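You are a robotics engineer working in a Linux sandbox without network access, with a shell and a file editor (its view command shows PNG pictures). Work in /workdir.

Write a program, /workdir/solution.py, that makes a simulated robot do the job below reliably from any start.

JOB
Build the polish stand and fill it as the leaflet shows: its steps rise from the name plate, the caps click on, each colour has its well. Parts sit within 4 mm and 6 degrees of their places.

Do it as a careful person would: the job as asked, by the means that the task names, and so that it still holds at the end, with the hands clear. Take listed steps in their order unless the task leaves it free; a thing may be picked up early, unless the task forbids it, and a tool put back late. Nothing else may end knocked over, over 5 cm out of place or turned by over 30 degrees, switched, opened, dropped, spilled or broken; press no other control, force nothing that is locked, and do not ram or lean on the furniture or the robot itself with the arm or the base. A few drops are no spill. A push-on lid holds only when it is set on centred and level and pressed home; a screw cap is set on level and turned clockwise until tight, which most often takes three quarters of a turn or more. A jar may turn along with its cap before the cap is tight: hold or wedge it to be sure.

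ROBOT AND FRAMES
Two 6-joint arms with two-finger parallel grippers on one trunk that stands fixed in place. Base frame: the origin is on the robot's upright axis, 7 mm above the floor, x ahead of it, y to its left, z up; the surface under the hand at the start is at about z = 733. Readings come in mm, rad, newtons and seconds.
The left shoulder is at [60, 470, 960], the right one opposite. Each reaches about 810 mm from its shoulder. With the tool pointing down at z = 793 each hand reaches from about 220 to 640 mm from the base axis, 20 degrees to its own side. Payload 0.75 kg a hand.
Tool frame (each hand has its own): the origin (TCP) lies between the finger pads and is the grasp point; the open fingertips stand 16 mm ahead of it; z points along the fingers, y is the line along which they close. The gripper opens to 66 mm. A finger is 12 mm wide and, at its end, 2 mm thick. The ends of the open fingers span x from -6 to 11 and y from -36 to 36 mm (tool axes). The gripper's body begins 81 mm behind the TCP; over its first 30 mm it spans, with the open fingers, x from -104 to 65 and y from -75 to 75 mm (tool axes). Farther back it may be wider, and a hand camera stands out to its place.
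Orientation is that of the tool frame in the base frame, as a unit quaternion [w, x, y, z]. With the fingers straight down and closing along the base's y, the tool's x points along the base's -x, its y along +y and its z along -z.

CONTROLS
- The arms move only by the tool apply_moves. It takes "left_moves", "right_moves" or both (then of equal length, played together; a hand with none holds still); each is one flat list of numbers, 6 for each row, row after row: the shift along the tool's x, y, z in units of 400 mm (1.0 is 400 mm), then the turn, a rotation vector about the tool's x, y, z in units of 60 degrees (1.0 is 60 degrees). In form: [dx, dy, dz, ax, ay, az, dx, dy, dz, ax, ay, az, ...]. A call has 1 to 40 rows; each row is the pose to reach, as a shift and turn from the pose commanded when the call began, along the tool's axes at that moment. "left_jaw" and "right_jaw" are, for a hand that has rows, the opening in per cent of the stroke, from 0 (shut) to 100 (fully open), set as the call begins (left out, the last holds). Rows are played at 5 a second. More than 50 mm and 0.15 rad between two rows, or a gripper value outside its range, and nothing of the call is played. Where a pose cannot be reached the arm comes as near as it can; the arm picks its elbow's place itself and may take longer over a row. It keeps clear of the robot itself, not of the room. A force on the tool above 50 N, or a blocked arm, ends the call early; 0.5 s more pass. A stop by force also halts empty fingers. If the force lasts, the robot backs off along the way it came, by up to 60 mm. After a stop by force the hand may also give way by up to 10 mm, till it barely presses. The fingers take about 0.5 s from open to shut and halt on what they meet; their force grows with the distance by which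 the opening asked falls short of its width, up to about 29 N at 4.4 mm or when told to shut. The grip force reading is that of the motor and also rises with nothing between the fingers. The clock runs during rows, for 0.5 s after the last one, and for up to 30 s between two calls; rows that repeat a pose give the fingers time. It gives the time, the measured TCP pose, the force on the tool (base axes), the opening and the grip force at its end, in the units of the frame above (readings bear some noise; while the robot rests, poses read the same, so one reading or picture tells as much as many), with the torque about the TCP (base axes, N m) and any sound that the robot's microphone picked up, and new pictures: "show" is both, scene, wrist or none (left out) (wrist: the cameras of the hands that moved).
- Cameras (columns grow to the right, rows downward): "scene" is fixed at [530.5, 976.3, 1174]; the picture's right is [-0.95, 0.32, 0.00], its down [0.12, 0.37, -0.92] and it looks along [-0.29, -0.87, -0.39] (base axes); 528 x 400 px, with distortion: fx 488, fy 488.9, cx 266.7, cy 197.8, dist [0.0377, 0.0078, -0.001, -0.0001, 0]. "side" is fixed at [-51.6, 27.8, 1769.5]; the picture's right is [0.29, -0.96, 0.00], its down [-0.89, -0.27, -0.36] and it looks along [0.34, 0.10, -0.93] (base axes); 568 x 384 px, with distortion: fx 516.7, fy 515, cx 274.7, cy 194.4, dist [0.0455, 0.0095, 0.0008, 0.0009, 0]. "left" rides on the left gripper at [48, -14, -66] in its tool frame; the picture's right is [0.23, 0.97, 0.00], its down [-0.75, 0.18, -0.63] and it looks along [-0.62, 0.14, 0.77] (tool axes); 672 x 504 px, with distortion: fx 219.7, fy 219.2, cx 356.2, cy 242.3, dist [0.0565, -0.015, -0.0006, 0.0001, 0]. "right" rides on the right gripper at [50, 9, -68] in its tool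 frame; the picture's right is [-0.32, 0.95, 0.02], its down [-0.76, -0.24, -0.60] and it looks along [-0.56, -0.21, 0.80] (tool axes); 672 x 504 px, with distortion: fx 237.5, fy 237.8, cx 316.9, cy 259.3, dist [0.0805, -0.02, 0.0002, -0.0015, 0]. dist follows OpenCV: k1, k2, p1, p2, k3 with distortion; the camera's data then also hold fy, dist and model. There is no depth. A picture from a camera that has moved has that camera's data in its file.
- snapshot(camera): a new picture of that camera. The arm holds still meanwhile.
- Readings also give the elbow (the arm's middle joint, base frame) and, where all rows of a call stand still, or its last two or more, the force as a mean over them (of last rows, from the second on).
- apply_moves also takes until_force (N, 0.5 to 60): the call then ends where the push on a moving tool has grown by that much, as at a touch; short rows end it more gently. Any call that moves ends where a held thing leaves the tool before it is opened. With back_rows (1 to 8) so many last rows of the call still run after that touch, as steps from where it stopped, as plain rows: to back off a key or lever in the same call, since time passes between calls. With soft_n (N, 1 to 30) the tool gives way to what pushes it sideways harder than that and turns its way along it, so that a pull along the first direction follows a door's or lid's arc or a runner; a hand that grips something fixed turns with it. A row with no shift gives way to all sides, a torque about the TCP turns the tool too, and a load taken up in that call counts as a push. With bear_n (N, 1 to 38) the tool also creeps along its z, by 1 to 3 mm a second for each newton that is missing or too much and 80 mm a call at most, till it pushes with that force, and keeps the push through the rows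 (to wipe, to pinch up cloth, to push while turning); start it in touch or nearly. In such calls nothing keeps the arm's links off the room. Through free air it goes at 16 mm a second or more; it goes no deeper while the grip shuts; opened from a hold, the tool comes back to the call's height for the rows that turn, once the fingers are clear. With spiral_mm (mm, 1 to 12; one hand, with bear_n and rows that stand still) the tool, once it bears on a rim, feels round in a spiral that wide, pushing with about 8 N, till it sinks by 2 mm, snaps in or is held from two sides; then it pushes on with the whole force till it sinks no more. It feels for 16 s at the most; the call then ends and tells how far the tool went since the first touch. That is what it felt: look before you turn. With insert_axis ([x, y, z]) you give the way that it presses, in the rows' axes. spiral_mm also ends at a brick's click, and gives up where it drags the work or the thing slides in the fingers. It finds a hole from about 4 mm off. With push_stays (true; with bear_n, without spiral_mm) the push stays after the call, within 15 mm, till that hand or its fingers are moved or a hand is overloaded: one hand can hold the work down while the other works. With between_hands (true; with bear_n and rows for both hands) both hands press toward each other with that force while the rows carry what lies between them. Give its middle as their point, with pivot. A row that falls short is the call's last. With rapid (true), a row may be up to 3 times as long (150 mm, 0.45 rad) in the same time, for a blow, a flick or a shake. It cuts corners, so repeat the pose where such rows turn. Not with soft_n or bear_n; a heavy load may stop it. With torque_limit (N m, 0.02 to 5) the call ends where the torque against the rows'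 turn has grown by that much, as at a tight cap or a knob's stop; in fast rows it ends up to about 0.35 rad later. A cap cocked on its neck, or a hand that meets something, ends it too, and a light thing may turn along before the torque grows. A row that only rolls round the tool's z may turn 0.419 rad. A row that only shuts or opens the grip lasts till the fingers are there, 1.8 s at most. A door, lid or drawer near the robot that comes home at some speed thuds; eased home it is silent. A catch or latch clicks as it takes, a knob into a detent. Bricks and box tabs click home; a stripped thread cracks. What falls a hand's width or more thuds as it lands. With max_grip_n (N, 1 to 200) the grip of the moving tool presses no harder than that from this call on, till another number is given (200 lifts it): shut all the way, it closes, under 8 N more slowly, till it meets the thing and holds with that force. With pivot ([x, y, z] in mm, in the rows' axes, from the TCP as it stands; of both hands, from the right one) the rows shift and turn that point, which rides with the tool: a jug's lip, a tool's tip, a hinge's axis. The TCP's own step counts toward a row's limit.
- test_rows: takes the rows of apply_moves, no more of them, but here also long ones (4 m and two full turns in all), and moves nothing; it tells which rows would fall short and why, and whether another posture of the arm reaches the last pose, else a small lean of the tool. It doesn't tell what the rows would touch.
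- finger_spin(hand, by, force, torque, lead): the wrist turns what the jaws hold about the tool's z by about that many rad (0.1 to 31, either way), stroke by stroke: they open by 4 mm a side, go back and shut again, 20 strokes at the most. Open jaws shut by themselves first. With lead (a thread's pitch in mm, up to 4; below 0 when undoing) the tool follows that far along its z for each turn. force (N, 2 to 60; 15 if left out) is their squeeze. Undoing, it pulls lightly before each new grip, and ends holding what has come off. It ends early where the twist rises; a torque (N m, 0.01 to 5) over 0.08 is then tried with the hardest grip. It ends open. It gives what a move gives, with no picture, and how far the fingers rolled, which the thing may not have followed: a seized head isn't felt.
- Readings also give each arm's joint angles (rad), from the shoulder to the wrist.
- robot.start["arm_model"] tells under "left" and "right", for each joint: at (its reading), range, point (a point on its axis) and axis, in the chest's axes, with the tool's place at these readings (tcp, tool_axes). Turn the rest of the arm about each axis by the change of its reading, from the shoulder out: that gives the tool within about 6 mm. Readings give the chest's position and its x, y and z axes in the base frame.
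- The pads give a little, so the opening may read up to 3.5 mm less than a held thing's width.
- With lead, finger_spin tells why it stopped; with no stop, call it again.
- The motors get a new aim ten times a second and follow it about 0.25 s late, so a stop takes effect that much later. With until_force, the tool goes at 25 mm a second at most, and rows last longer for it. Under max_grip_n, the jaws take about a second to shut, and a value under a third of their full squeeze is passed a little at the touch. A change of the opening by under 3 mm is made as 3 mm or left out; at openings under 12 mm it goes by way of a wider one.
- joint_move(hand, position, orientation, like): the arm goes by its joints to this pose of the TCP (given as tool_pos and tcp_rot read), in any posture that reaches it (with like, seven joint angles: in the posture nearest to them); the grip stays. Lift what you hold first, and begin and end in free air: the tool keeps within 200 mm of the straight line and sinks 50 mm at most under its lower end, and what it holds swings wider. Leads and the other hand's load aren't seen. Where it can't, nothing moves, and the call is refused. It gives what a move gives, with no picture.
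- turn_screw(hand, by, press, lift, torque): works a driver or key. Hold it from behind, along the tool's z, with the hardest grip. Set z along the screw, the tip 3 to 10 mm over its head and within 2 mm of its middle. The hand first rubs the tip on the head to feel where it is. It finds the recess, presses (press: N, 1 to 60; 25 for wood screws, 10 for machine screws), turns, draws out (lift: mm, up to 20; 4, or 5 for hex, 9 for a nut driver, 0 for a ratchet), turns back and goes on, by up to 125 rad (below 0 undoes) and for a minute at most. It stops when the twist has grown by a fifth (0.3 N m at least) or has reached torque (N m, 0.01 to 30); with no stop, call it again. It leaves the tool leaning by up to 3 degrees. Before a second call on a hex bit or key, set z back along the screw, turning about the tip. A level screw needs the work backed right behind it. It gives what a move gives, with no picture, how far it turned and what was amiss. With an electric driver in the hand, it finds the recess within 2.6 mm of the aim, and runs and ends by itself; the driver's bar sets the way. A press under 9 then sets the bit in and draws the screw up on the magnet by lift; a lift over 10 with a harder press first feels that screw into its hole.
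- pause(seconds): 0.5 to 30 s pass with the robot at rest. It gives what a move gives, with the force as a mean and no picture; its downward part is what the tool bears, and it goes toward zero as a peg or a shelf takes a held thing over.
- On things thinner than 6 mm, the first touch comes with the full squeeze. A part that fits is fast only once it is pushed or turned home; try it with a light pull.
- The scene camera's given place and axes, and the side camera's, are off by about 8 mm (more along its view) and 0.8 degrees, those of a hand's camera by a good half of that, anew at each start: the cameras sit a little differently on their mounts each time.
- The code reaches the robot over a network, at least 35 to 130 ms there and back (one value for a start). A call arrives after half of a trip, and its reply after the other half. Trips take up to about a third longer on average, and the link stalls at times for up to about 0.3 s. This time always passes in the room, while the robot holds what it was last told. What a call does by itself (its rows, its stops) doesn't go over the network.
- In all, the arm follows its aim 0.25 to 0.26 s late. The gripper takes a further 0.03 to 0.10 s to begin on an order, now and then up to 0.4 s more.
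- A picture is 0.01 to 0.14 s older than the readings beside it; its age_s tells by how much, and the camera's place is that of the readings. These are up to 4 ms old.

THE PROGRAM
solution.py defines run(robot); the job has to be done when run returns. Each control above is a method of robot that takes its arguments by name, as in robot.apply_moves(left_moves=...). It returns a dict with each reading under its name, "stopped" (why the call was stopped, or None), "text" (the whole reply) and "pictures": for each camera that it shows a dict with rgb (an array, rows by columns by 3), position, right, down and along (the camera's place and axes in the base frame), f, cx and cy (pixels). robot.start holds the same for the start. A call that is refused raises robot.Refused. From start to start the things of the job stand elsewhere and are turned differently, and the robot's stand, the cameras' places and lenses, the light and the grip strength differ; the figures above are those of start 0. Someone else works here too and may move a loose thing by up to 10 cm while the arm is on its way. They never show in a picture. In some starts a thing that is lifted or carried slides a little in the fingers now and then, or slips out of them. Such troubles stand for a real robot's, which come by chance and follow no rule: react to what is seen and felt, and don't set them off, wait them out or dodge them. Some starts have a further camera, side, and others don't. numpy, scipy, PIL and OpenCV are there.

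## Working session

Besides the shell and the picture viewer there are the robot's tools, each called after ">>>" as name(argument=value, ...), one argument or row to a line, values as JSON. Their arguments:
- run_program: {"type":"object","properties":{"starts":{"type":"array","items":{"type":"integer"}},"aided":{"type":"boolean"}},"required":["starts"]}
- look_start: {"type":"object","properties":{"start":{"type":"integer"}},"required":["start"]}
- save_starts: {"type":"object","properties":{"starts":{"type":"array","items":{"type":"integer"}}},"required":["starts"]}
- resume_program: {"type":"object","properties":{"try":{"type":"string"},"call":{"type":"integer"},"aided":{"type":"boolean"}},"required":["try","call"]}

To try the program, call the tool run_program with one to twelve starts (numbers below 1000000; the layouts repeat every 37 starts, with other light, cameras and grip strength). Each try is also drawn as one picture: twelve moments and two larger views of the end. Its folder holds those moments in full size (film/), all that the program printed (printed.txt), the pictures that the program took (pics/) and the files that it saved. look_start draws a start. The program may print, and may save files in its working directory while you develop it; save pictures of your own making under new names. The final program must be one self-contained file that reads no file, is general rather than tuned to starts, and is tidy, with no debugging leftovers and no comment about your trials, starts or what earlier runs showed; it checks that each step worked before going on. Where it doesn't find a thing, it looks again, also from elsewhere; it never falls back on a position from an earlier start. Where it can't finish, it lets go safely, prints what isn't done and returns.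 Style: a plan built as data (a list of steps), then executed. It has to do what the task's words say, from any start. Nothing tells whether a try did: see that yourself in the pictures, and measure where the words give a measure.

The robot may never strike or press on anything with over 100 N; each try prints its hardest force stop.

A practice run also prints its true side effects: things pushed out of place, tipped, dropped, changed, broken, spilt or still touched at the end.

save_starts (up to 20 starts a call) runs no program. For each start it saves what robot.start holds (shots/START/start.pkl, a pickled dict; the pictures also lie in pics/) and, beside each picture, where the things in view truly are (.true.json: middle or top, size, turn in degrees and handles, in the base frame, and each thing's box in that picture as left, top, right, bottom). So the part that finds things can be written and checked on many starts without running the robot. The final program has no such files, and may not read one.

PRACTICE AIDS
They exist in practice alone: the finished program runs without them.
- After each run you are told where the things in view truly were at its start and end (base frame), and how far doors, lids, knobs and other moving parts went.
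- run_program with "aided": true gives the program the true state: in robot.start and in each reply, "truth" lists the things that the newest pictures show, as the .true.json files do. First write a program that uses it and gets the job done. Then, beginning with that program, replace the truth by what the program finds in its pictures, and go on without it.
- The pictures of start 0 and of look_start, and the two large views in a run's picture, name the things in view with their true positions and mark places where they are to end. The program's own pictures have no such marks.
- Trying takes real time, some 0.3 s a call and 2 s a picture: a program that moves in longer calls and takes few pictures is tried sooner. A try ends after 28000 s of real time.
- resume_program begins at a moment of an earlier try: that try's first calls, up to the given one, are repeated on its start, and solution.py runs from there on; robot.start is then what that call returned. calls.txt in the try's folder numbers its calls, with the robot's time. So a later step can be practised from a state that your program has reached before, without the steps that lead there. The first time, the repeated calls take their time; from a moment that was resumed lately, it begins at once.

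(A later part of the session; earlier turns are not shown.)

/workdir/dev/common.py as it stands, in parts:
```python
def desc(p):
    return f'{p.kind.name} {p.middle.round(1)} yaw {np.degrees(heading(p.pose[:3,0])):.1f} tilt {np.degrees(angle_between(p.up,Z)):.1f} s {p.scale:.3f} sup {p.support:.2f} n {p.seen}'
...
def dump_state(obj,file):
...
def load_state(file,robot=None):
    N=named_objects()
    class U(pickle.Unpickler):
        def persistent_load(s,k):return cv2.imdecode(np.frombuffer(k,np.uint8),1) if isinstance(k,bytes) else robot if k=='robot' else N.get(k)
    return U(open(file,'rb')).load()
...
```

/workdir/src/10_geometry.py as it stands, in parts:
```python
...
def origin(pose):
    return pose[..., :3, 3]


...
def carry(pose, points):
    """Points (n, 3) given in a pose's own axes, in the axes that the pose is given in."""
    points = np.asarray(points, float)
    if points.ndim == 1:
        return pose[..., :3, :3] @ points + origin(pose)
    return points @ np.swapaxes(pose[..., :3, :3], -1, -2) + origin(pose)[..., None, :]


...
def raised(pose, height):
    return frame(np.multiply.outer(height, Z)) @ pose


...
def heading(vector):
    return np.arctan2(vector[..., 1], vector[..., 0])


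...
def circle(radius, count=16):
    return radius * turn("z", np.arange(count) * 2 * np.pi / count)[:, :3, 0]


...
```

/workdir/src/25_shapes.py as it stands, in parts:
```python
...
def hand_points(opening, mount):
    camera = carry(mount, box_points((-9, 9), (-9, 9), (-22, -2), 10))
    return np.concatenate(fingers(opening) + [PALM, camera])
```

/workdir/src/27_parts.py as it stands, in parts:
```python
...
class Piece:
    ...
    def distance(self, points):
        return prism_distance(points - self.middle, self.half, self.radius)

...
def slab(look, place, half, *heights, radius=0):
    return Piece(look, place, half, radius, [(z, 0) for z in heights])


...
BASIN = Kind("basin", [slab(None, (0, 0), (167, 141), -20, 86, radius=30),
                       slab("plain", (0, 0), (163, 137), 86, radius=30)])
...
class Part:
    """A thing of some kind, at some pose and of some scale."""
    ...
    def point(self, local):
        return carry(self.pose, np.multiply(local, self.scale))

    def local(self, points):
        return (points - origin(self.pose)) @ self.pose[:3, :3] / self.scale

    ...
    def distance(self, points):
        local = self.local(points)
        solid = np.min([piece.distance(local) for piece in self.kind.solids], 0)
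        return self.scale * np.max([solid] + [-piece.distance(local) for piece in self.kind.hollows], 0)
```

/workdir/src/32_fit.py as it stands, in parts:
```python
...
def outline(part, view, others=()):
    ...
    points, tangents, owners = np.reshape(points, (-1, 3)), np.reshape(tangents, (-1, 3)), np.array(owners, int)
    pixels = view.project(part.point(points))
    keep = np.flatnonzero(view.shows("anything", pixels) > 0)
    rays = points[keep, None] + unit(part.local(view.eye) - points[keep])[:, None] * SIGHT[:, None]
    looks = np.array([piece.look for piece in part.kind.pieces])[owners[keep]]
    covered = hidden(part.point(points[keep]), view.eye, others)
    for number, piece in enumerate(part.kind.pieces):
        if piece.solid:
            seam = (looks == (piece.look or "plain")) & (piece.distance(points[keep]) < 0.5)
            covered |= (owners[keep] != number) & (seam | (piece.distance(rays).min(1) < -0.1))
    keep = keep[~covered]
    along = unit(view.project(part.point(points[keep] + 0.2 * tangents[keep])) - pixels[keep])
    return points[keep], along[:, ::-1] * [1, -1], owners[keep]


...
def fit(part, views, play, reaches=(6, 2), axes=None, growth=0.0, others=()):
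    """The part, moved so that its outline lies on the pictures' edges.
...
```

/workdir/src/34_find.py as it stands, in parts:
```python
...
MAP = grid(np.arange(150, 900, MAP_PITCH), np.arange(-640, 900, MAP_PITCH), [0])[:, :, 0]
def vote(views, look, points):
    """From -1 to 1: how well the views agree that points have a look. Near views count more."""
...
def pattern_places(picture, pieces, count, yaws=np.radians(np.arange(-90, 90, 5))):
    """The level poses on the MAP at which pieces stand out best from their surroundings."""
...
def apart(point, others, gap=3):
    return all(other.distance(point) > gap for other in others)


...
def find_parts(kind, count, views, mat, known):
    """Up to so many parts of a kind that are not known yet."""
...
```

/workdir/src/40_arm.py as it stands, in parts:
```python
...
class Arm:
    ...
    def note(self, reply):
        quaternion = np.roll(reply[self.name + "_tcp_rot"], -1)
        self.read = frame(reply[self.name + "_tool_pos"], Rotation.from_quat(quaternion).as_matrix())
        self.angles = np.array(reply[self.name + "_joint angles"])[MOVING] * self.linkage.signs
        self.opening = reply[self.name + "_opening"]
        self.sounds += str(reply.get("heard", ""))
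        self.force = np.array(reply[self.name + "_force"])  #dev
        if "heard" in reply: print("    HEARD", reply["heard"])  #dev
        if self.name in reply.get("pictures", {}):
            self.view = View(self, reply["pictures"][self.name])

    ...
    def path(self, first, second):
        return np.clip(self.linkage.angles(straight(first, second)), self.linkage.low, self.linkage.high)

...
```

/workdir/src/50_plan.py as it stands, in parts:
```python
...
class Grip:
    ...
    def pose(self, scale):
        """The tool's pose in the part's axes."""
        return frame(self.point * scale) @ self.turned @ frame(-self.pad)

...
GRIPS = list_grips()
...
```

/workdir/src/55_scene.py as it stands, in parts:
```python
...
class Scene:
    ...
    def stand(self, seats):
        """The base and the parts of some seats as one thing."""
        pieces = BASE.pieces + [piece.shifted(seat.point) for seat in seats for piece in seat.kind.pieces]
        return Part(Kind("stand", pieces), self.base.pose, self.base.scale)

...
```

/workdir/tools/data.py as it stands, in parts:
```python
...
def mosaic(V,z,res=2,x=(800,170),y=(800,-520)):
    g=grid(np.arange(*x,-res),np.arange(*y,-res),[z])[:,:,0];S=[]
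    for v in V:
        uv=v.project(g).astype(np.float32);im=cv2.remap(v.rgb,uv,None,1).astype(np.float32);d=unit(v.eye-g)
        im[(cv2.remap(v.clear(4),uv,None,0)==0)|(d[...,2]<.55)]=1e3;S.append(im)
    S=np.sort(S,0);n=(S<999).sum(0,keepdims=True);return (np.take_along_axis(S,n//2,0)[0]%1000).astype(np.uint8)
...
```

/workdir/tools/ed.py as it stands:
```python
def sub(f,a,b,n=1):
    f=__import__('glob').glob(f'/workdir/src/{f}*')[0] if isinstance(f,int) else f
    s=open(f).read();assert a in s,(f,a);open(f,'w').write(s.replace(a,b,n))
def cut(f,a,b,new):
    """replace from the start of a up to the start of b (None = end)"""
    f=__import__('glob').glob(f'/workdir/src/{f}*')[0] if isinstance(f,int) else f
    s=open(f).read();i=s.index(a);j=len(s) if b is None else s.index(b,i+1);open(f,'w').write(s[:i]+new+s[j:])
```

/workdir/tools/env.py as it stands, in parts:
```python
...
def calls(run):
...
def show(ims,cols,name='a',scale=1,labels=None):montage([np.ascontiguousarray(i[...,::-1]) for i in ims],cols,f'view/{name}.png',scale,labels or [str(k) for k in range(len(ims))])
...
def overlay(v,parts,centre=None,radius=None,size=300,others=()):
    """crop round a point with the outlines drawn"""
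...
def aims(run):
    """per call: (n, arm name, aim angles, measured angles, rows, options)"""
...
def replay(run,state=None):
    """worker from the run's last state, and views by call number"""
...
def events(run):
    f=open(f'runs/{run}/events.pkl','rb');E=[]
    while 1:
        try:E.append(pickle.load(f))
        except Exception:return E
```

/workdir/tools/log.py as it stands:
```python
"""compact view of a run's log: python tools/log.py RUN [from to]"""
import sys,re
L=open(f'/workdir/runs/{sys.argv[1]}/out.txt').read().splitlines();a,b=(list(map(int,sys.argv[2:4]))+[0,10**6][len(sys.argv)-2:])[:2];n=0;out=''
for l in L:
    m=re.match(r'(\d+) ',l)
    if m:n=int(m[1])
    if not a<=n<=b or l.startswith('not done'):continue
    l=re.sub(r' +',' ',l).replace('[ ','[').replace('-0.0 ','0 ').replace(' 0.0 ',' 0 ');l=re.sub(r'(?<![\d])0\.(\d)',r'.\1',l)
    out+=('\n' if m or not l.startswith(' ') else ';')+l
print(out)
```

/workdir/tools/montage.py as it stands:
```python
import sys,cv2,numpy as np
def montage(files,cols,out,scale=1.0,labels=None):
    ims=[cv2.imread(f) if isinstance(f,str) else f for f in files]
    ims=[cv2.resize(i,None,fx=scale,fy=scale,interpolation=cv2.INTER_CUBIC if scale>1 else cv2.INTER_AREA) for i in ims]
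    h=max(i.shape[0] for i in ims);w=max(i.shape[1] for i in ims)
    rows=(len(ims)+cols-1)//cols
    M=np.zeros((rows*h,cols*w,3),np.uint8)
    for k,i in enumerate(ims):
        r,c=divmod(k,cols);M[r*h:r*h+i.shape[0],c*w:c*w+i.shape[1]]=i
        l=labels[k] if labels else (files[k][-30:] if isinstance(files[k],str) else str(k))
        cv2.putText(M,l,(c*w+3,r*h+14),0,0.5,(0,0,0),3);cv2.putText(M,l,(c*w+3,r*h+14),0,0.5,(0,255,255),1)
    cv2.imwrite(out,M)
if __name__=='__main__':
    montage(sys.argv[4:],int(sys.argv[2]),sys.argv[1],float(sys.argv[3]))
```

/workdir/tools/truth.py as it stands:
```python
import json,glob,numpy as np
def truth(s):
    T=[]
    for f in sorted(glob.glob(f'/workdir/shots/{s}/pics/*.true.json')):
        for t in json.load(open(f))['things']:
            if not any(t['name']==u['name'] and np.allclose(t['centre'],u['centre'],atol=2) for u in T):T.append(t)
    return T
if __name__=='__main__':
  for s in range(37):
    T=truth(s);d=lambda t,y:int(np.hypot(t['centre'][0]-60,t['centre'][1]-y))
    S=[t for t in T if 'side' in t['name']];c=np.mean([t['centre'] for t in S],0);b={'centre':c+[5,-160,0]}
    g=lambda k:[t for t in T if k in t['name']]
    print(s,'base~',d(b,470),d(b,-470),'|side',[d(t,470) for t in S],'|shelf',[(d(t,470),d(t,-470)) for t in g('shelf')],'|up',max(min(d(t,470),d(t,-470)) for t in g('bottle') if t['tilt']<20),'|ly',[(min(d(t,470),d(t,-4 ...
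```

```bash
cd /workdir; cat > tools/troubles.sh <<'E'
for d in /workdir/runs/$1*; do echo "== $(basename $d)"; grep -h "TROUBLE\|stuck\|pop\|thud" $d/out.txt | sed 's/TROUBLE //; s/the commanded pose.*//; s/the //g; s/arm was stopped: stopped in//' | cut -c1-150; done
E
sh tools/troubles.sh 018
```

```text
== 018_start0
124 fit top shelf: stand is not where it was
256 put on left cap of top shelf: left  row 4 (left hand): force on tool passed its limit at 50 N (readings are from after stop); 
270 put on left cap of top shelf: fingers did not get round cap
282 put on left cap of top shelf: fingers did not get round cap
311 find parts: left  row 3 (left hand): force on tool passed its limit at 50 N (readings are from after stop); 
391 find parts: left  row 10 (left hand): force on tool passed its limit at 50 N (readings are from after stop); 
410 find parts: left  row 18 (left hand): force on tool passed its limit at 52 N (readings are from after stop); 
436 find parts: left  row 2 (left hand): force on tool passed its limit at 61 N (readings are from after stop) (hand on robot's body); 
    HEARD thud, thud
456 find parts: left  row 24 (left hand): force on tool passed its limit at 50 N (readings are from after stop); 
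476 find parts: left  row 3 (left hand): force on tool passed its limit at 50 N (readings are from after stop); 
== 018_start1
115 fit middle shelf: shelf is not where it was
445 put in right bottle of bottom shelf: stand is not where it was
473 put in right bottle of bottom shelf: bottle does not sit right
== 018_start10
171 fit bottom shelf: stand is not where it was
192 fit bottom shelf: stand is not where it was
199 find parts: shelf did not stay where it was put
227 fit middle shelf: stand is not where it was
252 fit top shelf: shelf is not where it was
289 put on right cap of bottom shelf: fingers did not get round cap
381 put on right cap of middle shelf: fingers did not get round cap
499 click on right cap of top shelf: right  row 3 (right hand): force on tool passed its limit at 50 N (readings are from after stop); 
518 click on right cap of top shelf: cap did not click
536 click on right cap of top shelf: cap did not click
558 click on right cap of top shelf: cap did not click
578 click on right cap of top shelf: cap did not click
600 click on right cap of top shelf: cap did not click
== 018_start11
101 fit right side: side does not sit right
132 fit right side: side does not sit right
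327 put on left cap of top shelf: there is no way to get it there
482 put in right bottle of bottom shelf: stand is not where it was
502 put in right bottle of bottom shelf: stand is not where it was
522 put in right bottle of bottom shelf: stand is not where it was
543 put in right bottle of bottom shelf: stand is not where it was
563 put in right bottle of bottom shelf: stand is not where it was
583 put in right bottle of bottom shelf: stand is not where it was
== 018_start14
   stuck bottle [658.8  49.2 749.9] yaw 92.4 tilt 89.8 s 0.996 sup 0.87 n 365
   stuck bottle [644.8 -70.6 749.7] yaw -118.8 tilt 92.7 s 0.996 sup 0.72 n 397
146 fit bottom shelf: stand is not where it was
166 fit bottom shelf: stand is not where it was
186 fit bottom shelf: stand is not where it was
206 fit bottom shelf: stand is not where it was
226 fit bottom shelf: stand is not where it was
246 fit bottom shelf: stand is not where it was
== 018_start15
380 put in middle bottle of middle shelf: stand is not where it was
464 put in right bottle of bottom shelf: stand is not where it was
== 018_start16
365 put on left cap of top shelf: there is no way to get it there
454 put on left cap of top shelf: there is no way to get it there
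463 put on left cap of top shelf: cap is not where it was
508 put on left cap of top shelf: cap is not where it was
561 put on left cap of top shelf: there is no way to get it there
580 put on left cap of top shelf: there is no way to get it there
== 018_start3
89 fit left side: side does not sit right
116 fit middle shelf: stand is not where it was
136 fit middle shelf: stand is not where it was
165 fit top shelf: shelf is not where it was
236 put on right cap of middle shelf: fingers did not get round cap
449 put in right bottle of middle shelf: stand is not where it was
469 put in right bottle of middle shelf: stand is not where it was
490 put in right bottle of middle shelf: stand is not where it was
511 put in right bottle of middle shelf: stand is not where it was
533 put in right bottle of middle shelf: stand is not where it was
553 put in right bottle of middle shelf: stand is not where it was
== 018_start4
86 lay parts out: right  row 6 (right hand): held thing left tool; 
145 fit left side: left  row 3 (left hand): force on tool passed its limit at 50 N (readings are from after stop); 
218 fit bottom shelf: shelf does not sit right
247 fit bottom shelf: stand is not where it was
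256 find parts: shelf did not stay where it was put
329 fit bottom shelf: fingers did not get round shelf
357 find parts: right  row 3 (right hand): force on tool passed its limit at 56 N (readings are from after stop); 
372 fit bottom shelf: stand is not where it was
400 fit bottom shelf: shelf does not sit right
420 fit bottom shelf: shelf does not sit right
== 018_start7
88 lay parts out: right  row 4 (right hand): held thing left tool; 
123 fit right side: fingers did not get round side
133 fit right side: side is not where it was
137 find parts: left  row 12 (left hand): arm was blocked (hand on something outside); 
265 fit middle shelf: right  row 4 (right hand): force on tool passed its limit at 77 N (readings are from after stop); 
```

```bash
cd /workdir && for s in "0 124" "1 445" "10 171" "11 482" "14 146" "15 380" "3 116" "3 449"; do set -- $s; grep -B3 "^$2 TROUBLE" runs/018_start$1/out.txt | head -3 | tr -s ' ' | tr '\n' ';'; echo; done; ./py - <<'E'
from env import *
ims=[]
for s,n in((0,124),(1,445),(10,171),(11,482),(14,146),(15,380),(3,116),(3,449)):
    run=f'018_start{s}';st=min((int(f.split('_')[-1][:-4]) for f in glob.glob(f'runs/{run}/state_[0-9]*') if int(f.split('_')[-1][:-4])>n))
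    w,V,C=replay(run,f'runs/{run}/state_{st}.pkl');S=w.scene;seats=[k for k in S.seated if not k.kind.round]
    e=[e for e in events(run) if e[0]==n][-1];K={k.name:k for k in GRIPS};held=Part(K[e[3]],e[5],e[4])
    ims.append(overlay(V[n],[S.stand(seats)],centre=False,size=400,others=[held]+[p for k,p in S.seated.items() if k.kind.round])[50:350])
show(ims,4)
E
```

```text
 load [-0.7 0.0 -0.5 -0.0 0.0 -0.2] 0.85 164; stand [ 0.4 0.4 -1.2 0.0 0.1 -0.4] 0.37 151; stand [ 0.4 0.7 -1.8 0.4 0.1 -0.6] 0.41 153;
 load [ 0.8 -0.5 -0.4 0.3 1.2 -0.0] 0.74 42; stand [-0.4 0.6 -1.1 0.0 0.1 -0.1] 0.45 178; stand [-0.2 0.6 -1.2 -0.1 -0.2 -0.1] 0.45 179;
 load [ 0.4 0.8 0.2 -0.0 0.0 -0.3] 0.88 226; stand [-0.7 1.2 0.2 -0.0 0.0 0.3] 0.33 34; stand [-2.1 6.5 3.1 0.1 0.0 0.7] 0.28 45;
 load [ 1.2 0.1 -0.3 0.0 1.3 -0.0] 0.74 36; stand [-0.4 -1.6 0.7 0.1 0.2 0.0] 0.43 231; stand [-0.4 -1.6 0.7 0.1 0.2 0.0] 0.42 237;
 load [ 0.1 0.3 -0.2 0.1 -0.2 -0.3] 0.91 249; stand [-1.1 1.5 0.4 -0.0 0.1 0.4] 0.40 31; stand [ 1.2 10.5 -2.4 -0.3 -0.1 -0.1] 0.23 87;
 load [ 1.6 -0.4 0.0 0.2 1.9 0.2] 0.83 32; stand [-0.2 -0.0 -1.0 0.2 0.0 0.0] 0.42 253; stand [ 0.2 -0.0 -1.0 0.2 -0.2 -0.0] 0.44 252;
 load [ 0.5 0.4 -0.3 0.1 -0.0 -0.1] 0.77 197; stand [-0.6 0.5 0.5 0.0 0.0 -0.2] 0.29 75; stand [-0.4 -7.9 0.6 0.0 0.1 -0.2] 0.29 74;
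 load [-0.0 -0.7 0.4 0.2 0.9 0.3] 0.71 41; stand [-0.2 0.9 0.4 -0.1 0.2 0.1] 0.40 228; stand [ 0.7 0.9 0.0 -0.1 -0.4 0.1] 0.42 229;
```

View /workdir/view/a.png

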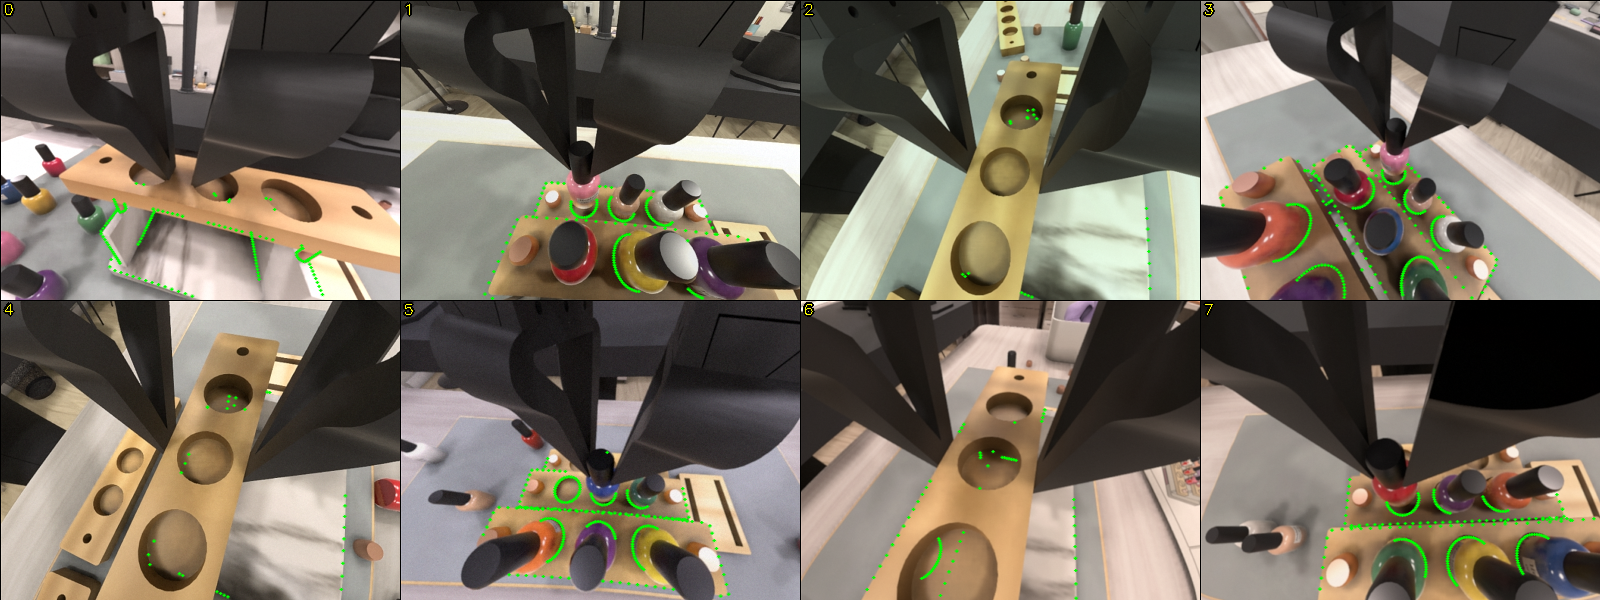

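```bash
cd /workdir && python tools/log.py 018_start0 250 480 | cut -c1-420; grep -n "stopped\|limit" runs/018_start0/calls.txt | cut -c1-200 | head
```

```text
250 press left [.0 0 -1.0] [-.2 -.1 .4 -.2 -.1 -.1]; HEARD snap; push 8 [.0 1.3 -1.9] [-6.2 7.5 10.2]
253 STEP put on the left cap of the top shelf cpu 30
253 HOP cap [198.4 512.9 738.8] yaw -8.5 tilt .4 s 1.003 sup .82 n 87 1.4 l g[0 0 6] w15 t30>30 [390 242 846]; refit cap [-1.1 .4 -.7 .1 .1 -.0] .74 21; refit cap [.8 -1.8 -.3 0 .0 -.1] .50 26
256 TROUBLE put on the left cap of the top shelf: the left arm was stopped: stopped in row 4 (left hand): the force on the tool passed its limit at 50 N (the readings are from after the stop); the commanded pose is now the measured one
256 STEP find the parts cpu 30; stand [-1.8 1.6 1.0 .1 -.2 .4] .68 1395; refit bottle [.2 .1 0 0 0 -.0] .98 2; refit bottle [1.7 1.9 -.1 0 0 .0] .29 6; refit bottle [1.6 -3.9 .8 0 0 .5] .93 23; refit cap [1.6 -.6 .2 0 .0 -.0] .94 9
263 STOCK 6 [0, 0, 0, 0]
263 STEP put on the left cap of the top shelf cpu 31
263 HOP cap [197.9 511.5 738.4] yaw -158.5 tilt .6 s 1.003 sup .82 n 87 1.4 l g[0 0 6] w15 t30>30 [387 243 848]; refit cap [1.5 -.2 0 0 0 .1] .72 10; refit cap [.2 -.7 0 0 0 .0] .77 10
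270 TROUBLE put on the left cap of the top shelf: the fingers did not get round the cap
270 STEP find the parts cpu 31; stand [1.7 -3.6 -2.0 -.1 .1 -.1] .56 1431; refit bottle [-.6 -2.8 .1 0 .1 .2] .80 57; refit bottle [.1 -3.2 .2 0 .1 -.2] .92 37; refit bottle [.6 -3.4 .2 0 0 .0] .94 32; refit bottle [-1.2 2.8 -.7 .1 .2 .4] .80 108; refit bottle [-.2 -2.4 .1 0 .1 .1] .72 62; refit cap [.9 -1.8 .2 0 0 -.3] .58 47
277 STOCK 6 [0, 0, 0, 0]
277 STEP put on the left cap of the top shelf cpu 32
277 HOP cap [198.6 511.6 738.2] yaw -158.2 tilt .7 s 1.003 sup .82 n 87 1.9 l g[0 0 6] w15 t31>30 [389 240 846]; refit cap [-.7 .1 0 .0 -.1 -.5] .63 34; refit cap [.1 .3 -.1 0 0 .2] .62 21
282 TROUBLE put on the left cap of the top shelf: the fingers did not get round the cap
282 STEP find the parts cpu 32; stand [.7 0 1.1 .1 0 .3] .63 333; refit bottle [0 0 0 0 0 -.0] .00 3; refit bottle [.1 -.2 0 0 0 -.1] .30 46; refit bottle [1.7 1.1 .2 0 0 -.2] .44 24; refit bottle [3.7 1.1 0 .0 0 .1] .25 12; refit cap [-.5 -.7 0 0 0 -.9] .71 34; refit cap [-.3 -3.6 1.3 0 0 .1] .63 30; refit cap [-2.0 -.6 -.5 0 0 -.1] .72 21
311 TROUBLE find the parts: the left arm was stopped: stopped in row 3 (left hand): the force on the tool passed its limit at 50 N (the readings are from after the stop); the commanded pose is now the measured one
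311 STEP find the parts cpu 33; stand [-2.1 2.9 .6 0 -.1 -.3] .67 1466; refit bottle [1.2 .6 0 0 .1 -.0] .94 3; refit bottle [.2 -.6 .1 0 -.1 .3] .94 25; refit cap [.5 .8 -.1 0 0 .0] .79 12; refit cap [1.8 -.5 .3 0 0 -.0] .95 9
391 TROUBLE find the parts: the left arm was stopped: stopped in row 10 (left hand): the force on the tool passed its limit at 50 N (the readings are from after the stop); the commanded pose is now the measured one
391 STEP find the parts cpu 36; stand [-4.8 -3.0 -.1 -.1 0 .0] .23 1517; stand [-4.6 -14.4 .1 0 -.2 .1] .61 1552; refit bottle [.0 0 .0 0 .0 .0] .00 0; refit bottle [4.2 1.8 0 0 .1 .1] .29 55; refit bottle [-5.3 -6.6 1.1 0 0 .1] .90 25
410 TROUBLE find the parts: the left arm was stopped: stopped in row 18 (left hand): the force on the tool passed its limit at 52 N (the readings are from after the stop); the commanded pose is now the measured one
410 STEP find the parts cpu 38; stand [-.3 -.3 -.4 0 .3 -.1] .69 1447; refit bottle [.0 0 .0 0 .0 .0] .00 0; refit bottle [.3 -2.0 .3 0 -.1 .3] .91 24
436 TROUBLE find the parts: the left arm was stopped: stopped in row 2 (left hand): the force on the tool passed its limit at 61 N (the readings are from after the stop) (hand on the robot's body); the commanded pose is now the measured one
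436 STEP find the parts cpu 39; stand [-.2 .2 .2 0 0 -.0] .69 1474; refit bottle [.0 0 .0 0 .0 .0] .00 0; refit bottle [-.3 -.3 0 0 -.1 .2] .93 24; refit cap [-.1 .1 0 0 0 .4] .76 15; HEARD thud, thud
456 TROUBLE find the parts: the left arm was stopped: stopped in row 24 (left hand): the force on the tool passed its limit at 50 N (the readings are from after the stop); the commanded pose is now the measured one
456 STEP find the parts cpu 41; stand [.5 4.0 -1.5 0 .1 -.6] .08 1491; stand [10.0 -.6 -4.6 1.8 0 -4.0] .12 1510; refit bottle [.0 0 .0 0 .0 .0] .00 0; refit bottle [1.6 .2 0 0 0 -.0] .09 22; refit cap [-.4 .9 .2 0 .0 -.2] .11 83; refit cap [-4.5 -.4 .1 0 0 .1] .13 59; refit cap [-.9 -.6 .4 -.1 0 .0] .22 75
476 TROUBLE find the parts: the left arm was stopped: stopped in row 3 (left hand): the force on the tool passed its limit at 50 N (the readings are from after the stop); the commanded pose is now the measured one
cpu 45 mem 224
```

View /workdir/runs/018_start0/film.png

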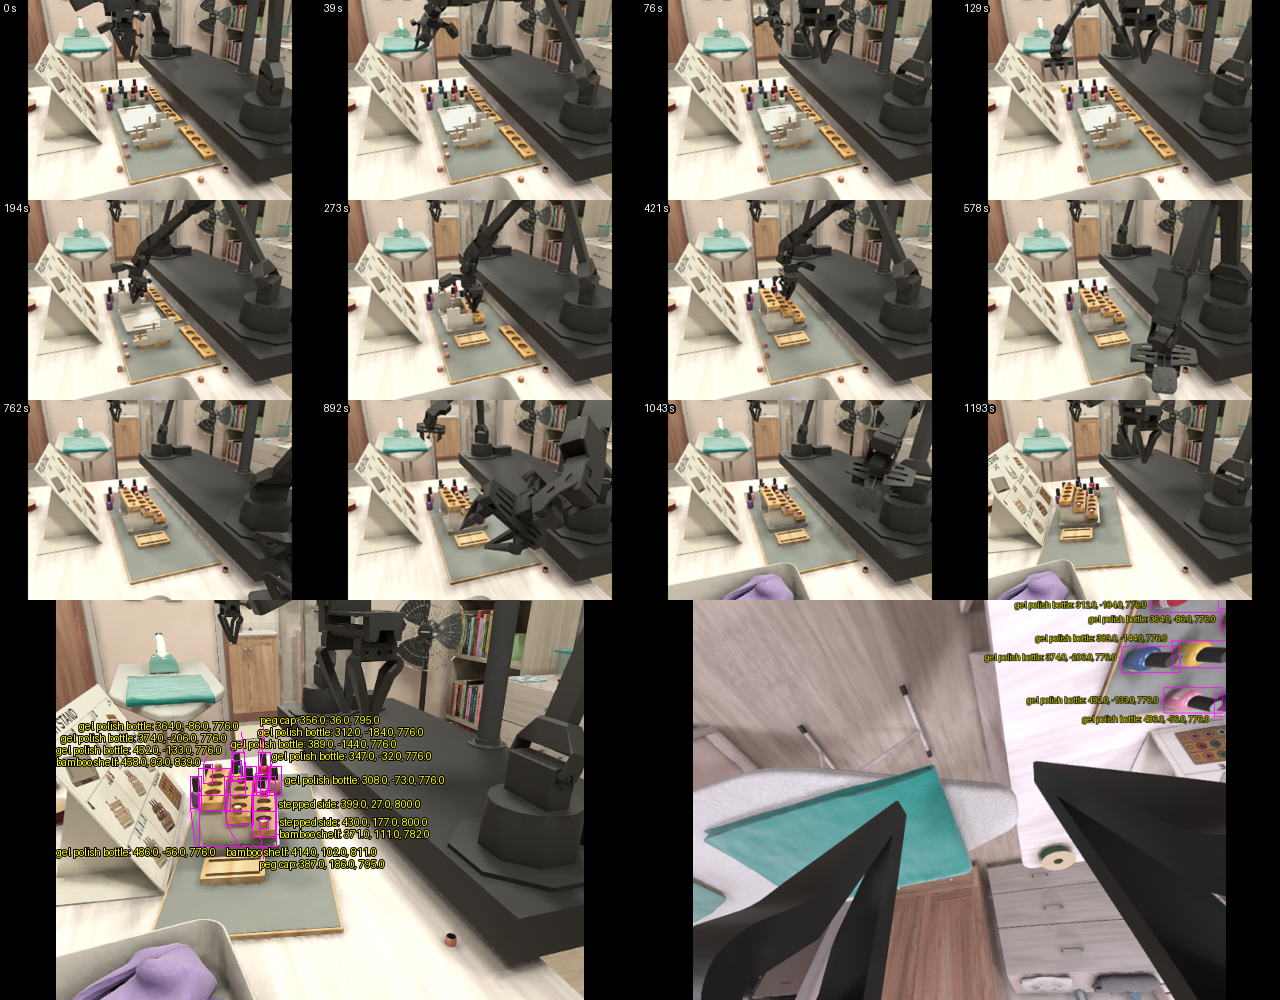

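```bash
cd /workdir && cat >> tools/env.py <<'E'
def motion(run,*ns):
    w=load_state(sorted(glob.glob(f'runs/{run}/state_*.pkl'),key=os.path.getmtime)[0]);A={a.name:a for a in w.arms}
    for i,n,aim,meas,rows,r in aims(run):
        if i in ns:
            a=A[n];a.note(dict(r,pictures={}));H=carry(a.tool,hand_points(a.opening,a.mount));near=sorted((round(float(o.distance(H).min()),1),o.kind.name) for o in w.scene.fixtures+[w.scene.table])[:2]
            print(i,n[0],rows,'q',np.degrees(a.angles).round(),'lag',np.degrees(aim-meas).round(1),origin(a.tool).round(),'F',a.force.round(),near,(r['stopped'] or '')[:60],[l[:200] for l in r['text'].splitlines() if ':' not in l[:22] or l.startswith('note')][:2])
E
./py - <<'E'
from env import *
motion('018_start0',254,255,256,268,269,270,281,282,308,309,310,311,389,390,391,408,409,410,435,436,455,456)
C=calls('018_start0');print(C[0][2]['arm_model']['left']['range']);print(C[310][2]['text'][:600])
E
```

```text
    HEARD snap
    HEARD snap
    HEARD snap
    HEARD snap
    HEARD snap
    HEARD thud, thud
254 l 18 q [ 20.  15. 141.  -4.  54.  -4.] lag [ 0.1 -0.3  0.   0.   0.1 -0.2] [209. 516. 786.] F [2. 1. 5.] [(7.8, 'platform'), (38.1, 'table')]  ["left joints allow a turn about the tool's z of: [3.142, -2.967]"]
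255 l 5 q [ 20.  18. 140.  -3.  50.  -5.] lag [ 0.   1.1  0.1 -0.2  0.   0.1] [218. 521. 769.] F [-7. -5. 26.] [(17.7, 'platform'), (21.2, 'table')]  ["left joints allow a turn about the tool's z of: [3.142, -2.967]"]
256 l 4 q [ 20.  19. 140.  -4.  47.  -5.] lag [-0.5  3.4  0.5 -0.5  0.4  0.7] [224. 523. 763.] F [ 0. -0. -1.] [(15.3, 'table'), (24.1, 'platform')] stopped in row 4 (left hand): the force on the tool passed i ["left joints allow a turn about the tool's z of: [3.142, -2.967]", 'stopped in row 4 (left hand): the force on the tool passed its limit at 50 N (the readings are from after the stop); the commanded pose is now the measured one']
268 l 40 q [ 46. -29. 132. -28. 125. -29.] lag [-16.7  16.7  12.   10.8 -37.7  18.6] [ 146.  458. 1064.] F [-1. -1. -4.] [(199.4, 'platform'), (303.6, 'table')]  ['left hand out of reach, approached as far as the arm can: row 2 (row 2: joint 5 at its end (1 is at the shoulder); short by 4.0 mm and 0.017 rad)', "left joints allow a turn about the tool's z of: [3.491, -2.443]"]
269 l 40 q [ 36. -17. 142. -16.  98. -14.] lag [-14.7  28.8   0.4   6.9 -39.4   9.6] [155. 481. 949.] F [1. 1. 5.] [(97.9, 'platform'), (202.4, 'table')]  ["left joints allow a turn about the tool's z of: [3.142, -2.793]"]
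270 l 21 q [ 35. -14. 144. -15.  93. -12.] lag [-16.2  38.   -3.9  10.5 -46.7   7.6] [155. 484. 929.] F [ 2.  4. 11.] [(78.0, 'platform'), (182.5, 'table')]  ["left hand out of reach, approached as far as the arm can: row 9 (row 9: the arm would meet the robot's body; short by 5.0 mm and 0.017 rad)", "left joints allow a turn about the tool's z of: [0.0, -2.094]"]
281 l 40 q [ 43.  29. 128. -56.  72.  32.] lag [-27.5  -7.8   8.6  49.4 -21.4 -18.9] [333. 513. 812.] F [ 3.  4. -7.] [(50.7, 'table'), (66.2, 'platform')]  ["left joints allow a turn about the tool's z of: [2.443, -3.491]"]
282 l 12 q [ 34.  26. 129. -47.  66.  28.] lag [-27.7  -2.2  12.7  54.7 -21.3 -26.7] [319. 488. 802.] F [ 7.  5. -7.] [(48.1, 'table'), (74.8, 'platform')]  ["left joints allow a turn about the tool's z of: [2.443, -3.491]"]
308 l 40 q [  80.   47.  132. -120.  125.  -43.] lag [-63.4 -57.2   5.8  78.  -26.2  28.7] [265. 776. 934.] F [1. 3. 3.] [(28.2, 'table'), (86.4, 'platform')]  ['left hand out of reach, approached as far as the arm can: row 6 (row 6: joint 5 at its end (1 is at the shoulder); short by 15.0 mm and 0.07 rad)', "left joints allow a turn about the tool's z of: [3.665, -2.269]"]
309 l 22 q [ 88.  13. 119. -54.  78.  52.] lag [-142.8  -74.7   32.    84.    -9.1  -34.4] [227. 760. 920.] F [ 1. 12. -4.] [(148.1, 'table'), (177.3, 'platform')]  ["left joints allow a turn about the tool's z of: [2.094, -3.84]"]
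310 l 40 q [107.  44. 138. -65.  87.  12.] lag [-50.2 -36.6 -34.9  25.6 -10.7  48.1] [188. 661. 827.] F [-1.  6.  3.] [(-8.8, 'table'), (8.3, 'platform')]  ["left hand out of reach, approached as far as the arm can: row 21 (row 21: the arm would meet the robot's body; short by 5.0 mm and 0.035 rad)", "left joints allow a turn about the tool's z of: [2.793, -0.873]"]
311 l 28 q [107.  48. 135. -68.  89.  16.] lag [-156.7  -24.5  -59.1   73.9  -53.9  119.3] [189. 677. 814.] F [ -2.   4. -10.] [(-23.9, 'table'), (19.4, 'platform')] stopped in row 3 (left hand): the force on the tool passed i ["left joints allow a turn about the tool's z of: [2.618, -1.047]", 'stopped in row 3 (left hand): the force on the tool passed its limit at 50 N (the readings are from after the stop); the commanded pose is now the measured one']
389 l 18 q [ 25.  21. 100. -34.  91.  14.] lag [-24.5 -38.8   7.9  32.1  -2.  -16.2] [406. 511. 922.] F [13.  7. -3.] [(156.4, 'table'), (208.1, 'platform')]  ["left joints allow a turn about the tool's z of: [2.793, -3.142]"]
390 r 13 q [-23.  24.  78.   3.  97. -47.] lag [-0.1 -1.   0.6  0.4  0.1  0. ] [ 434. -622.  957.] F [ 2. -1.  6.] [(200.6, 'table'), (256.4, 'platform')]  ["right joints allow a turn about the tool's z of: [3.84, -2.094]"]
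391 l 18 q [ 30.  52.  85. -63. 107.   4.] lag [-29.3 -70.3  22.4  60.3 -17.3  -6.8] [463. 504. 851.] F [10.  7. -3.] [(38.3, 'table'), (159.3, 'rack')] stopped in row 10 (left hand): the force on the tool passed  ["left joints allow a turn about the tool's z of: [2.967, -2.967]", 'stopped in row 10 (left hand): the force on the tool passed its limit at 50 N (the readings are from after the stop); the commanded pose is now the measured one']
408 l 39 q [ 32. -20. 144. -20.  98. -12.] lag [-114.7  -35.     7.4   64.1  -10.2   11.1] [156. 457. 952.] F [ 7. -8. -7.] [(97.5, 'platform'), (202.1, 'table')]  ["left hand out of reach, approached as far as the arm can: row 1 (row 1: the arm would meet the robot's body; short by 15.0 mm and 0.14 rad)", "left joints allow a turn about the tool's z of: [0.0, -2.793]"]
409 l 40 q [ 35. -20. 146. -25. 104. -20.] lag [-23.4   5.9 -28.9   6.6  -9.3  38.7] [146. 438. 968.] F [2. 1. 3.] [(103.3, 'platform'), (205.5, 'table')]  ["left hand out of reach, approached as far as the arm can: row 4 (row 4: the arm would meet the robot's body; short by 8.0 mm and 0.07 rad)", "left joints allow a turn about the tool's z of: [1.92, 0.0]"]
410 l 25 q [  2.  30. 112. -30.  52.  81.] lag [-50.6  -2.6 -43.8  20.7 -14.3  47.1] [417. 404. 770.] F [4. 2. 4.] [(9.0, 'table'), (31.2, 'rack')] stopped in row 18 (left hand): the force on the tool passed  ["left joints allow a turn about the tool's z of: [1.571, -4.363]", 'stopped in row 18 (left hand): the force on the tool passed its limit at 52 N (the readings are from after the stop); the commanded pose is now the measured one']
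435 l 32 q [-118.   12.  109.   65.   45.  -36.] lag [ 93.   -6.7  -2.3 -51.6  10.2 178.3] [-56.  -9. 972.] F [18. 33.  0.] [(96.7, 'platform'), (202.5, 'table')]  ["left hand out of reach, approached as far as the arm can: row 1 (row 1: the arm would meet the robot's body; short by 33.0 mm and 0.087 rad)", "left joints allow a turn about the tool's z of: [0.0, -2.443]"]
436 l 34 q [-118.   11.  108.   63.   47.  -28.] lag [112.8 -11.2  -9.  -84.1  15.9 158.5] [-51.  -7. 980.] F [ 7. 13.  4.] [(104.3, 'platform'), (210.1, 'table')] stopped in row 2 (left hand): the force on the tool passed i ["left joints allow a turn about the tool's z of: [0.0, -2.443]", "stopped in row 2 (left hand): the force on the tool passed its limit at 61 N (the readings are from after the stop) (hand on the robot's body); the commanded pose is now the measured one"]
455 l 40 q [ 35. -24. 148. -27. 102. -21.] lag [-21.2   8.  -30.9   5.3  -0.4  37.7] [146. 431. 965.] F [10.  6. -1.] [(107.8, 'platform'), (210.4, 'table')]  ["left hand out of reach, approached as far as the arm can: row 4 (row 4: the arm would meet the robot's body; short by 11.0 mm and 0.105 rad)", "left joints allow a turn about the tool's z of: [1.92, 0.0]"]
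    HEARD thud, thud
456 l 27 q [ -5.  41.  92. -34.  50. 114.] lag [-43.3 -10.  -33.5  19.9   4.3  26.5] [523. 344. 763.] F [15. -4. -2.] [(8.8, 'table'), (55.0, 'leaflet')] stopped in row 24 (left hand): the force on the tool passed  ["left joints allow a turn about the tool's z of: [1.047, -5.061]", 'stopped in row 24 (left hand): the force on the tool passed its limit at 50 N (the readings are from after the stop); the commanded pose is now the measured one']
[[-3.05433, 3.05433], [-1.81514, 1.22173], [0.0, 0.0], [0.03491, 3.10669], [-3.05433, 3.05433], [-1.8326, 2.19911], [-3.05433, 3.05433]]
time_s: 773.2
left_tool_pos: [186.5, 672.1, 828.4]
left_tcp_rot: [-0.014, 0.708, -0.118, 0.696]
left_force: [-0.7, 6.5, 2.9]
left_torque: [-0.03, -0.23, -0.08]
left_opening: 65.9
left_gripper_force: 0.0
left_joint angles: [-1.869, 0.77, 0.0, 2.405, 1.129, 1.527, -0.216]
left_elbow: [-13.9, 709.9, 1134.0]
left hand out of reach, approached as far as the arm can: row 21 (row 21: the arm would meet the robot's body; short by 5.0 mm and 0.035 rad)
right_tool_pos: [328.6, -471.6, 1060.7]
right_tcp_rot: [-0.003, -0.014, 1.0, -0.001]
right_force: [1.3, -0.4, -0.1]
right_torque: [-0.09, 0.01, -0.02]
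r
```

```bash
cd /workdir && sed -i 's/^        if "heard" in reply: print/        if "heard" in reply and type(self.robot).__name__ == "Recorder": print/' src/40_arm.py && ./py - <<'E'
from data import *
ims=[]
for s in (0,1,3,4,7,10,11,14,15,16):
    w=load_state(f'runs/018_start{s}/state_44.pkl');S=w.scene;B=S.fixtures[4:];print(s,[desc(b) for b in B],S.mat.local(B[0].middle).round() if B else '')
    if s in(0,16,4,7):
        for z in (8,86):
            im=mosaic(w.last_views,S.mat.lowest+z,res=3,x=(800,80),y=(1000,-520))
            for p in S.fixtures+S.parts:
                for q in p.point(p.kind.corners):cv2.circle(im,(int((1000-q[1])/3),int((800-q[0])/3)),0,(255,0,0),-1)
            ims.append(im)
show(ims,2)
E
```

```text
0 [] 
1 [] 
3 [] 
4 [] 
7 [] 
10 [] 
11 [] Traceback (most recent call last):
  File "<stdin>", line 4, in <module>
  File "<string>", line 22, in load_state
FileNotFoundError: [Errno 2] No such file or directory: 'runs/018_start14/state_44.pkl'
```

View /workdir/view/a.png

```text
The path /workdir/view/a.png does not exist. Please provide a valid path.
```

```bash
cd /workdir && ./py - <<'E'
from ed import *
sub(32,"seam = (looks == (piece.look or \"plain\")) &","seam = (looks == piece.look) &")
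open('tools/env.py','a').write('''def state(run,after=0):
    """the first saved state at or after a call"""
    n=min((k for k in (int(f.split('_')[-1][:-4]) for f in glob.glob(f'runs/{run}/state_[0-9]*')) if k>=after),default='end')
    return f'runs/{run}/state_{n}.pkl'
''')
E
./py - <<'E'
from data import *
ims=[]
for s in (0,1,3,4,7,10,11,14,15,16):
    f=state(f'018_start{s}');w=load_state(f);S=w.scene;B=find_parts(BASIN,1,w.last_views,S.mat,[S.base]);S.fixtures[4:]=B;dump_state(w,f);print(s,[desc(b) for b in B],S.mat.local(B[0].middle).round() if B else '')
    if s in(0,16,4,7):
        for z in (8,86):
            im=mosaic(w.last_views,S.mat.lowest+z,res=3,x=(800,80),y=(1000,-520))
            for p in S.fixtures+S.parts:
                for q in p.point(p.kind.corners):cv2.circle(im,(int((1000-q[1])/3),int((800-q[0])/3)),0,(255,0,0),-1)
            ims.append(im)
show(ims,2)
E
```

```text
0 ['basin [531.8 716.4 774.1] yaw 0.0 tilt 0.0 s 0.994 sup 0.65 n 484'] [182. 556.  30.]
1 ['basin [632.4 703.5 781.5] yaw 6.8 tilt 0.0 s 0.947 sup 0.67 n 576'] [194. 555.  31.]
3 ['basin [579.5 601.  792.1] yaw 1.5 tilt 0.0 s 0.951 sup 0.80 n 480'] [172. 554.  40.]
4 [] 
7 ['basin [750.9 656.  783.8] yaw -6.5 tilt 0.0 s 0.937 sup 0.71 n 481'] [147. 536.  32.]
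10 ['basin [723.1 545.7 790.4] yaw -5.7 tilt 0.0 s 0.946 sup 0.74 n 690'] [176. 566.  40.]
11 ['basin [621.8 657.  772.2] yaw -1.1 tilt 0.0 s 1.030 sup 0.59 n 665'] [175. 574.  28.]
14 ['basin [727.6 550.8 774. ] yaw -3.1 tilt 0.0 s 1.005 sup 0.71 n 1328'] [182. 559.  31.]
15 ['basin [661.9 582.6 789.8] yaw -3.5 tilt 0.0 s 0.966 sup 0.69 n 644'] [150. 546.  36.]
16 ['basin [601.9 605.4 789. ] yaw 4.7 tilt 0.0 s 0.988 sup 0.69 n 681'] [169. 556.  39.]
```

View /workdir/view/a.png

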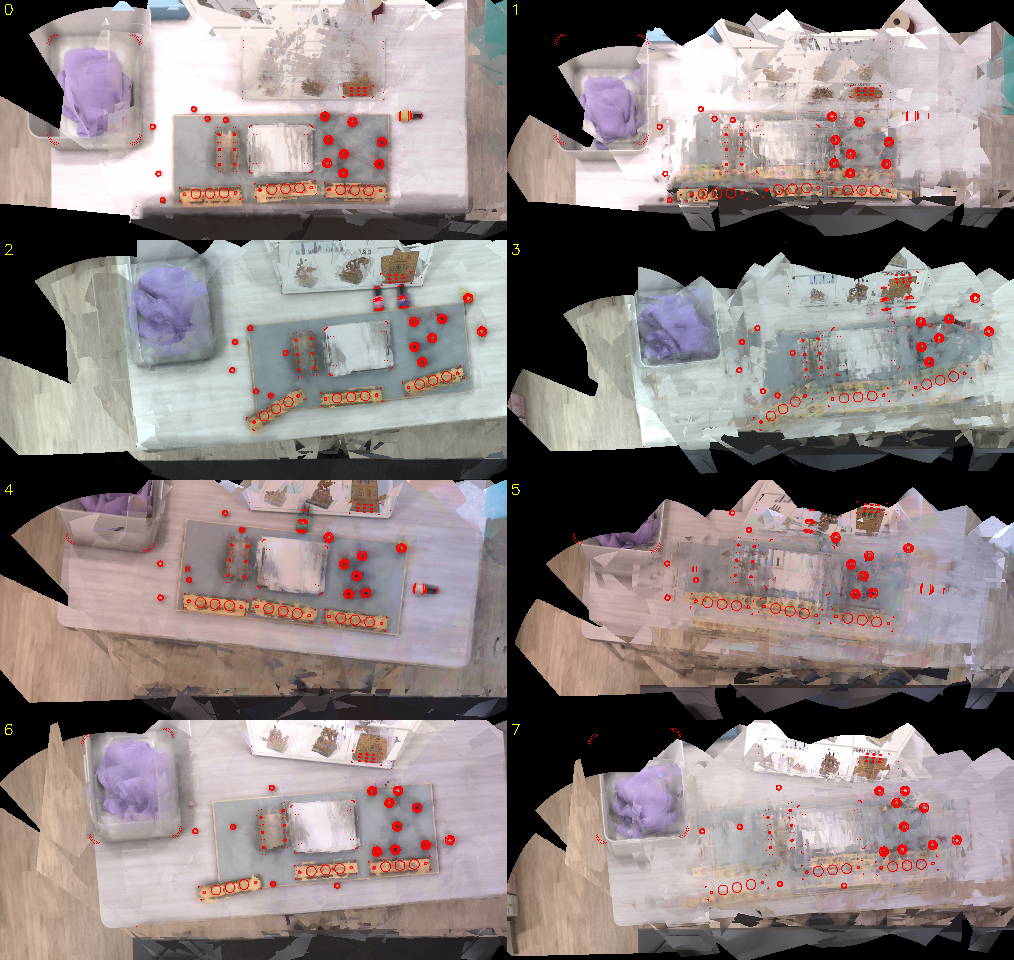

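```bash
cd /workdir && ./py - <<'E'
from data import *
w=load_state(state('018_start4'));S=w.scene;views=w.last_views;mat=S.mat;known=[S.base]
rim = BASIN.pieces[1]
band = [slab(look, (0, 0), rim.half[:2] + width, 0, radius=rim.radius + width) for look, width in (("light", 5), ("dark", -7))]
picture = vote(views, "edge", MAP + Z * (mat.lowest + BASIN.height))
guesses = [Part(BASIN, raised(pose, mat.lowest)) for way in mat.pose[:3, :2].T for _, pose in pattern_places(picture, band, 12, [heading(way)])]
for g in guesses:
    if apart(g.middle, known + [mat], 130):print(mat.local(g.middle).round(),desc(fit(g, views, (8, 8, 3, 0, 0, 0.05), (16, 8, 4, 2), growth=0.01)))
ims=[np.repeat(np.clip(picture[::-1,::-1]*127+127,0,255).astype(np.uint8)[...,None],3,2)]
ims=[cv2.resize(ims[0],None,fx=1.5,fy=1.5)[:280,:560]]
for z in (70,80,90):ims.append(mosaic(views,mat.lowest+z,res=1.5,x=(840,420),y=(860,20)))
show(ims,2)
E
```

```text
[176. 533.  32.] basin [582.8 486.9 781.3] yaw 6.2 tilt 0.0 s 0.919 sup 0.53 n 617
[177. 801.  32.] basin [573.4 749.9 776.4] yaw 5.8 tilt 0.0 s 1.004 sup 0.40 n 358
[137. 801.  31.] basin [534.2 746.3 776.4] yaw 5.8 tilt 0.0 s 1.007 sup 0.41 n 355
[241. 802.  33.] basin [625.4 753.4 776.9] yaw 6.0 tilt 0.0 s 0.988 sup 0.36 n 369
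[177. 469.  32.] basin [594.8 414.6 776.5] yaw 6.8 tilt 0.0 s 0.950 sup 0.28 n 700
[252. 533.  33.] basin [655.2 488.8 778.1] yaw 6.0 tilt 0.0 s 0.958 sup 0.27 n 645
[104. 533.  31.] basin [524.3 468.2 776. ] yaw 6.0 tilt 0.0 s 1.008 sup 0.26 n 609
[475. 521.  36.] basin [899.5 506.  774. ] yaw 5.7 tilt 0.0 s 0.963 sup 0.41 n 488
[-44. 564.  29.] basin [371.3 484.9 776.1] yaw 6.3 tilt 0.0 s 0.993 sup 0.23 n 578
[-75. 832.  28.] basin [314.3 754.8 778.9] yaw 5.1 tilt 0.0 s 1.007 sup 0.27 n 297
[150. 508.  32.] basin [576.6 445.5 774.6] yaw 96.2 tilt 0.0 s 1.022 sup 0.39 n 662
[186. 508.  32.] basin [606.  451.8 774.3] yaw 96.0 tilt 0.0 s 1.003 sup 0.41 n 656
[151. 592.  32.] basin [575.1 549.  771.3] yaw 95.9 tilt 0.0 s 1.090 sup 0.49 n 561
[164. 826.  32.] basin [544.2 773.4 776.1] yaw 95.9 tilt 0.0 s 1.004 sup 0.43 n 327
[-100.  858.   28.] basin [279.7 774.8 779.8] yaw 95.6 tilt 0.0 s 0.993 sup 0.25 n 283
[224. 828.  32.] basin [619.2 774.6 781.1] yaw 93.0 tilt 0.0 s 1.042 sup 0.33 n 339
[450. 587.  36.] basin [870.3 559.6 774.2] yaw 96.3 tilt 0.0 s 1.000 sup 0.41 n 455
[151. 743.  32.] basin [548.  683.5 775. ] yaw 95.8 tilt 0.0 s 0.992 sup 0.21 n 402
[-119.  541.   28.] basin [296.7 447.2 776.7] yaw 96.3 tilt 0.0 s 1.015 sup 0.29 n 511
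```

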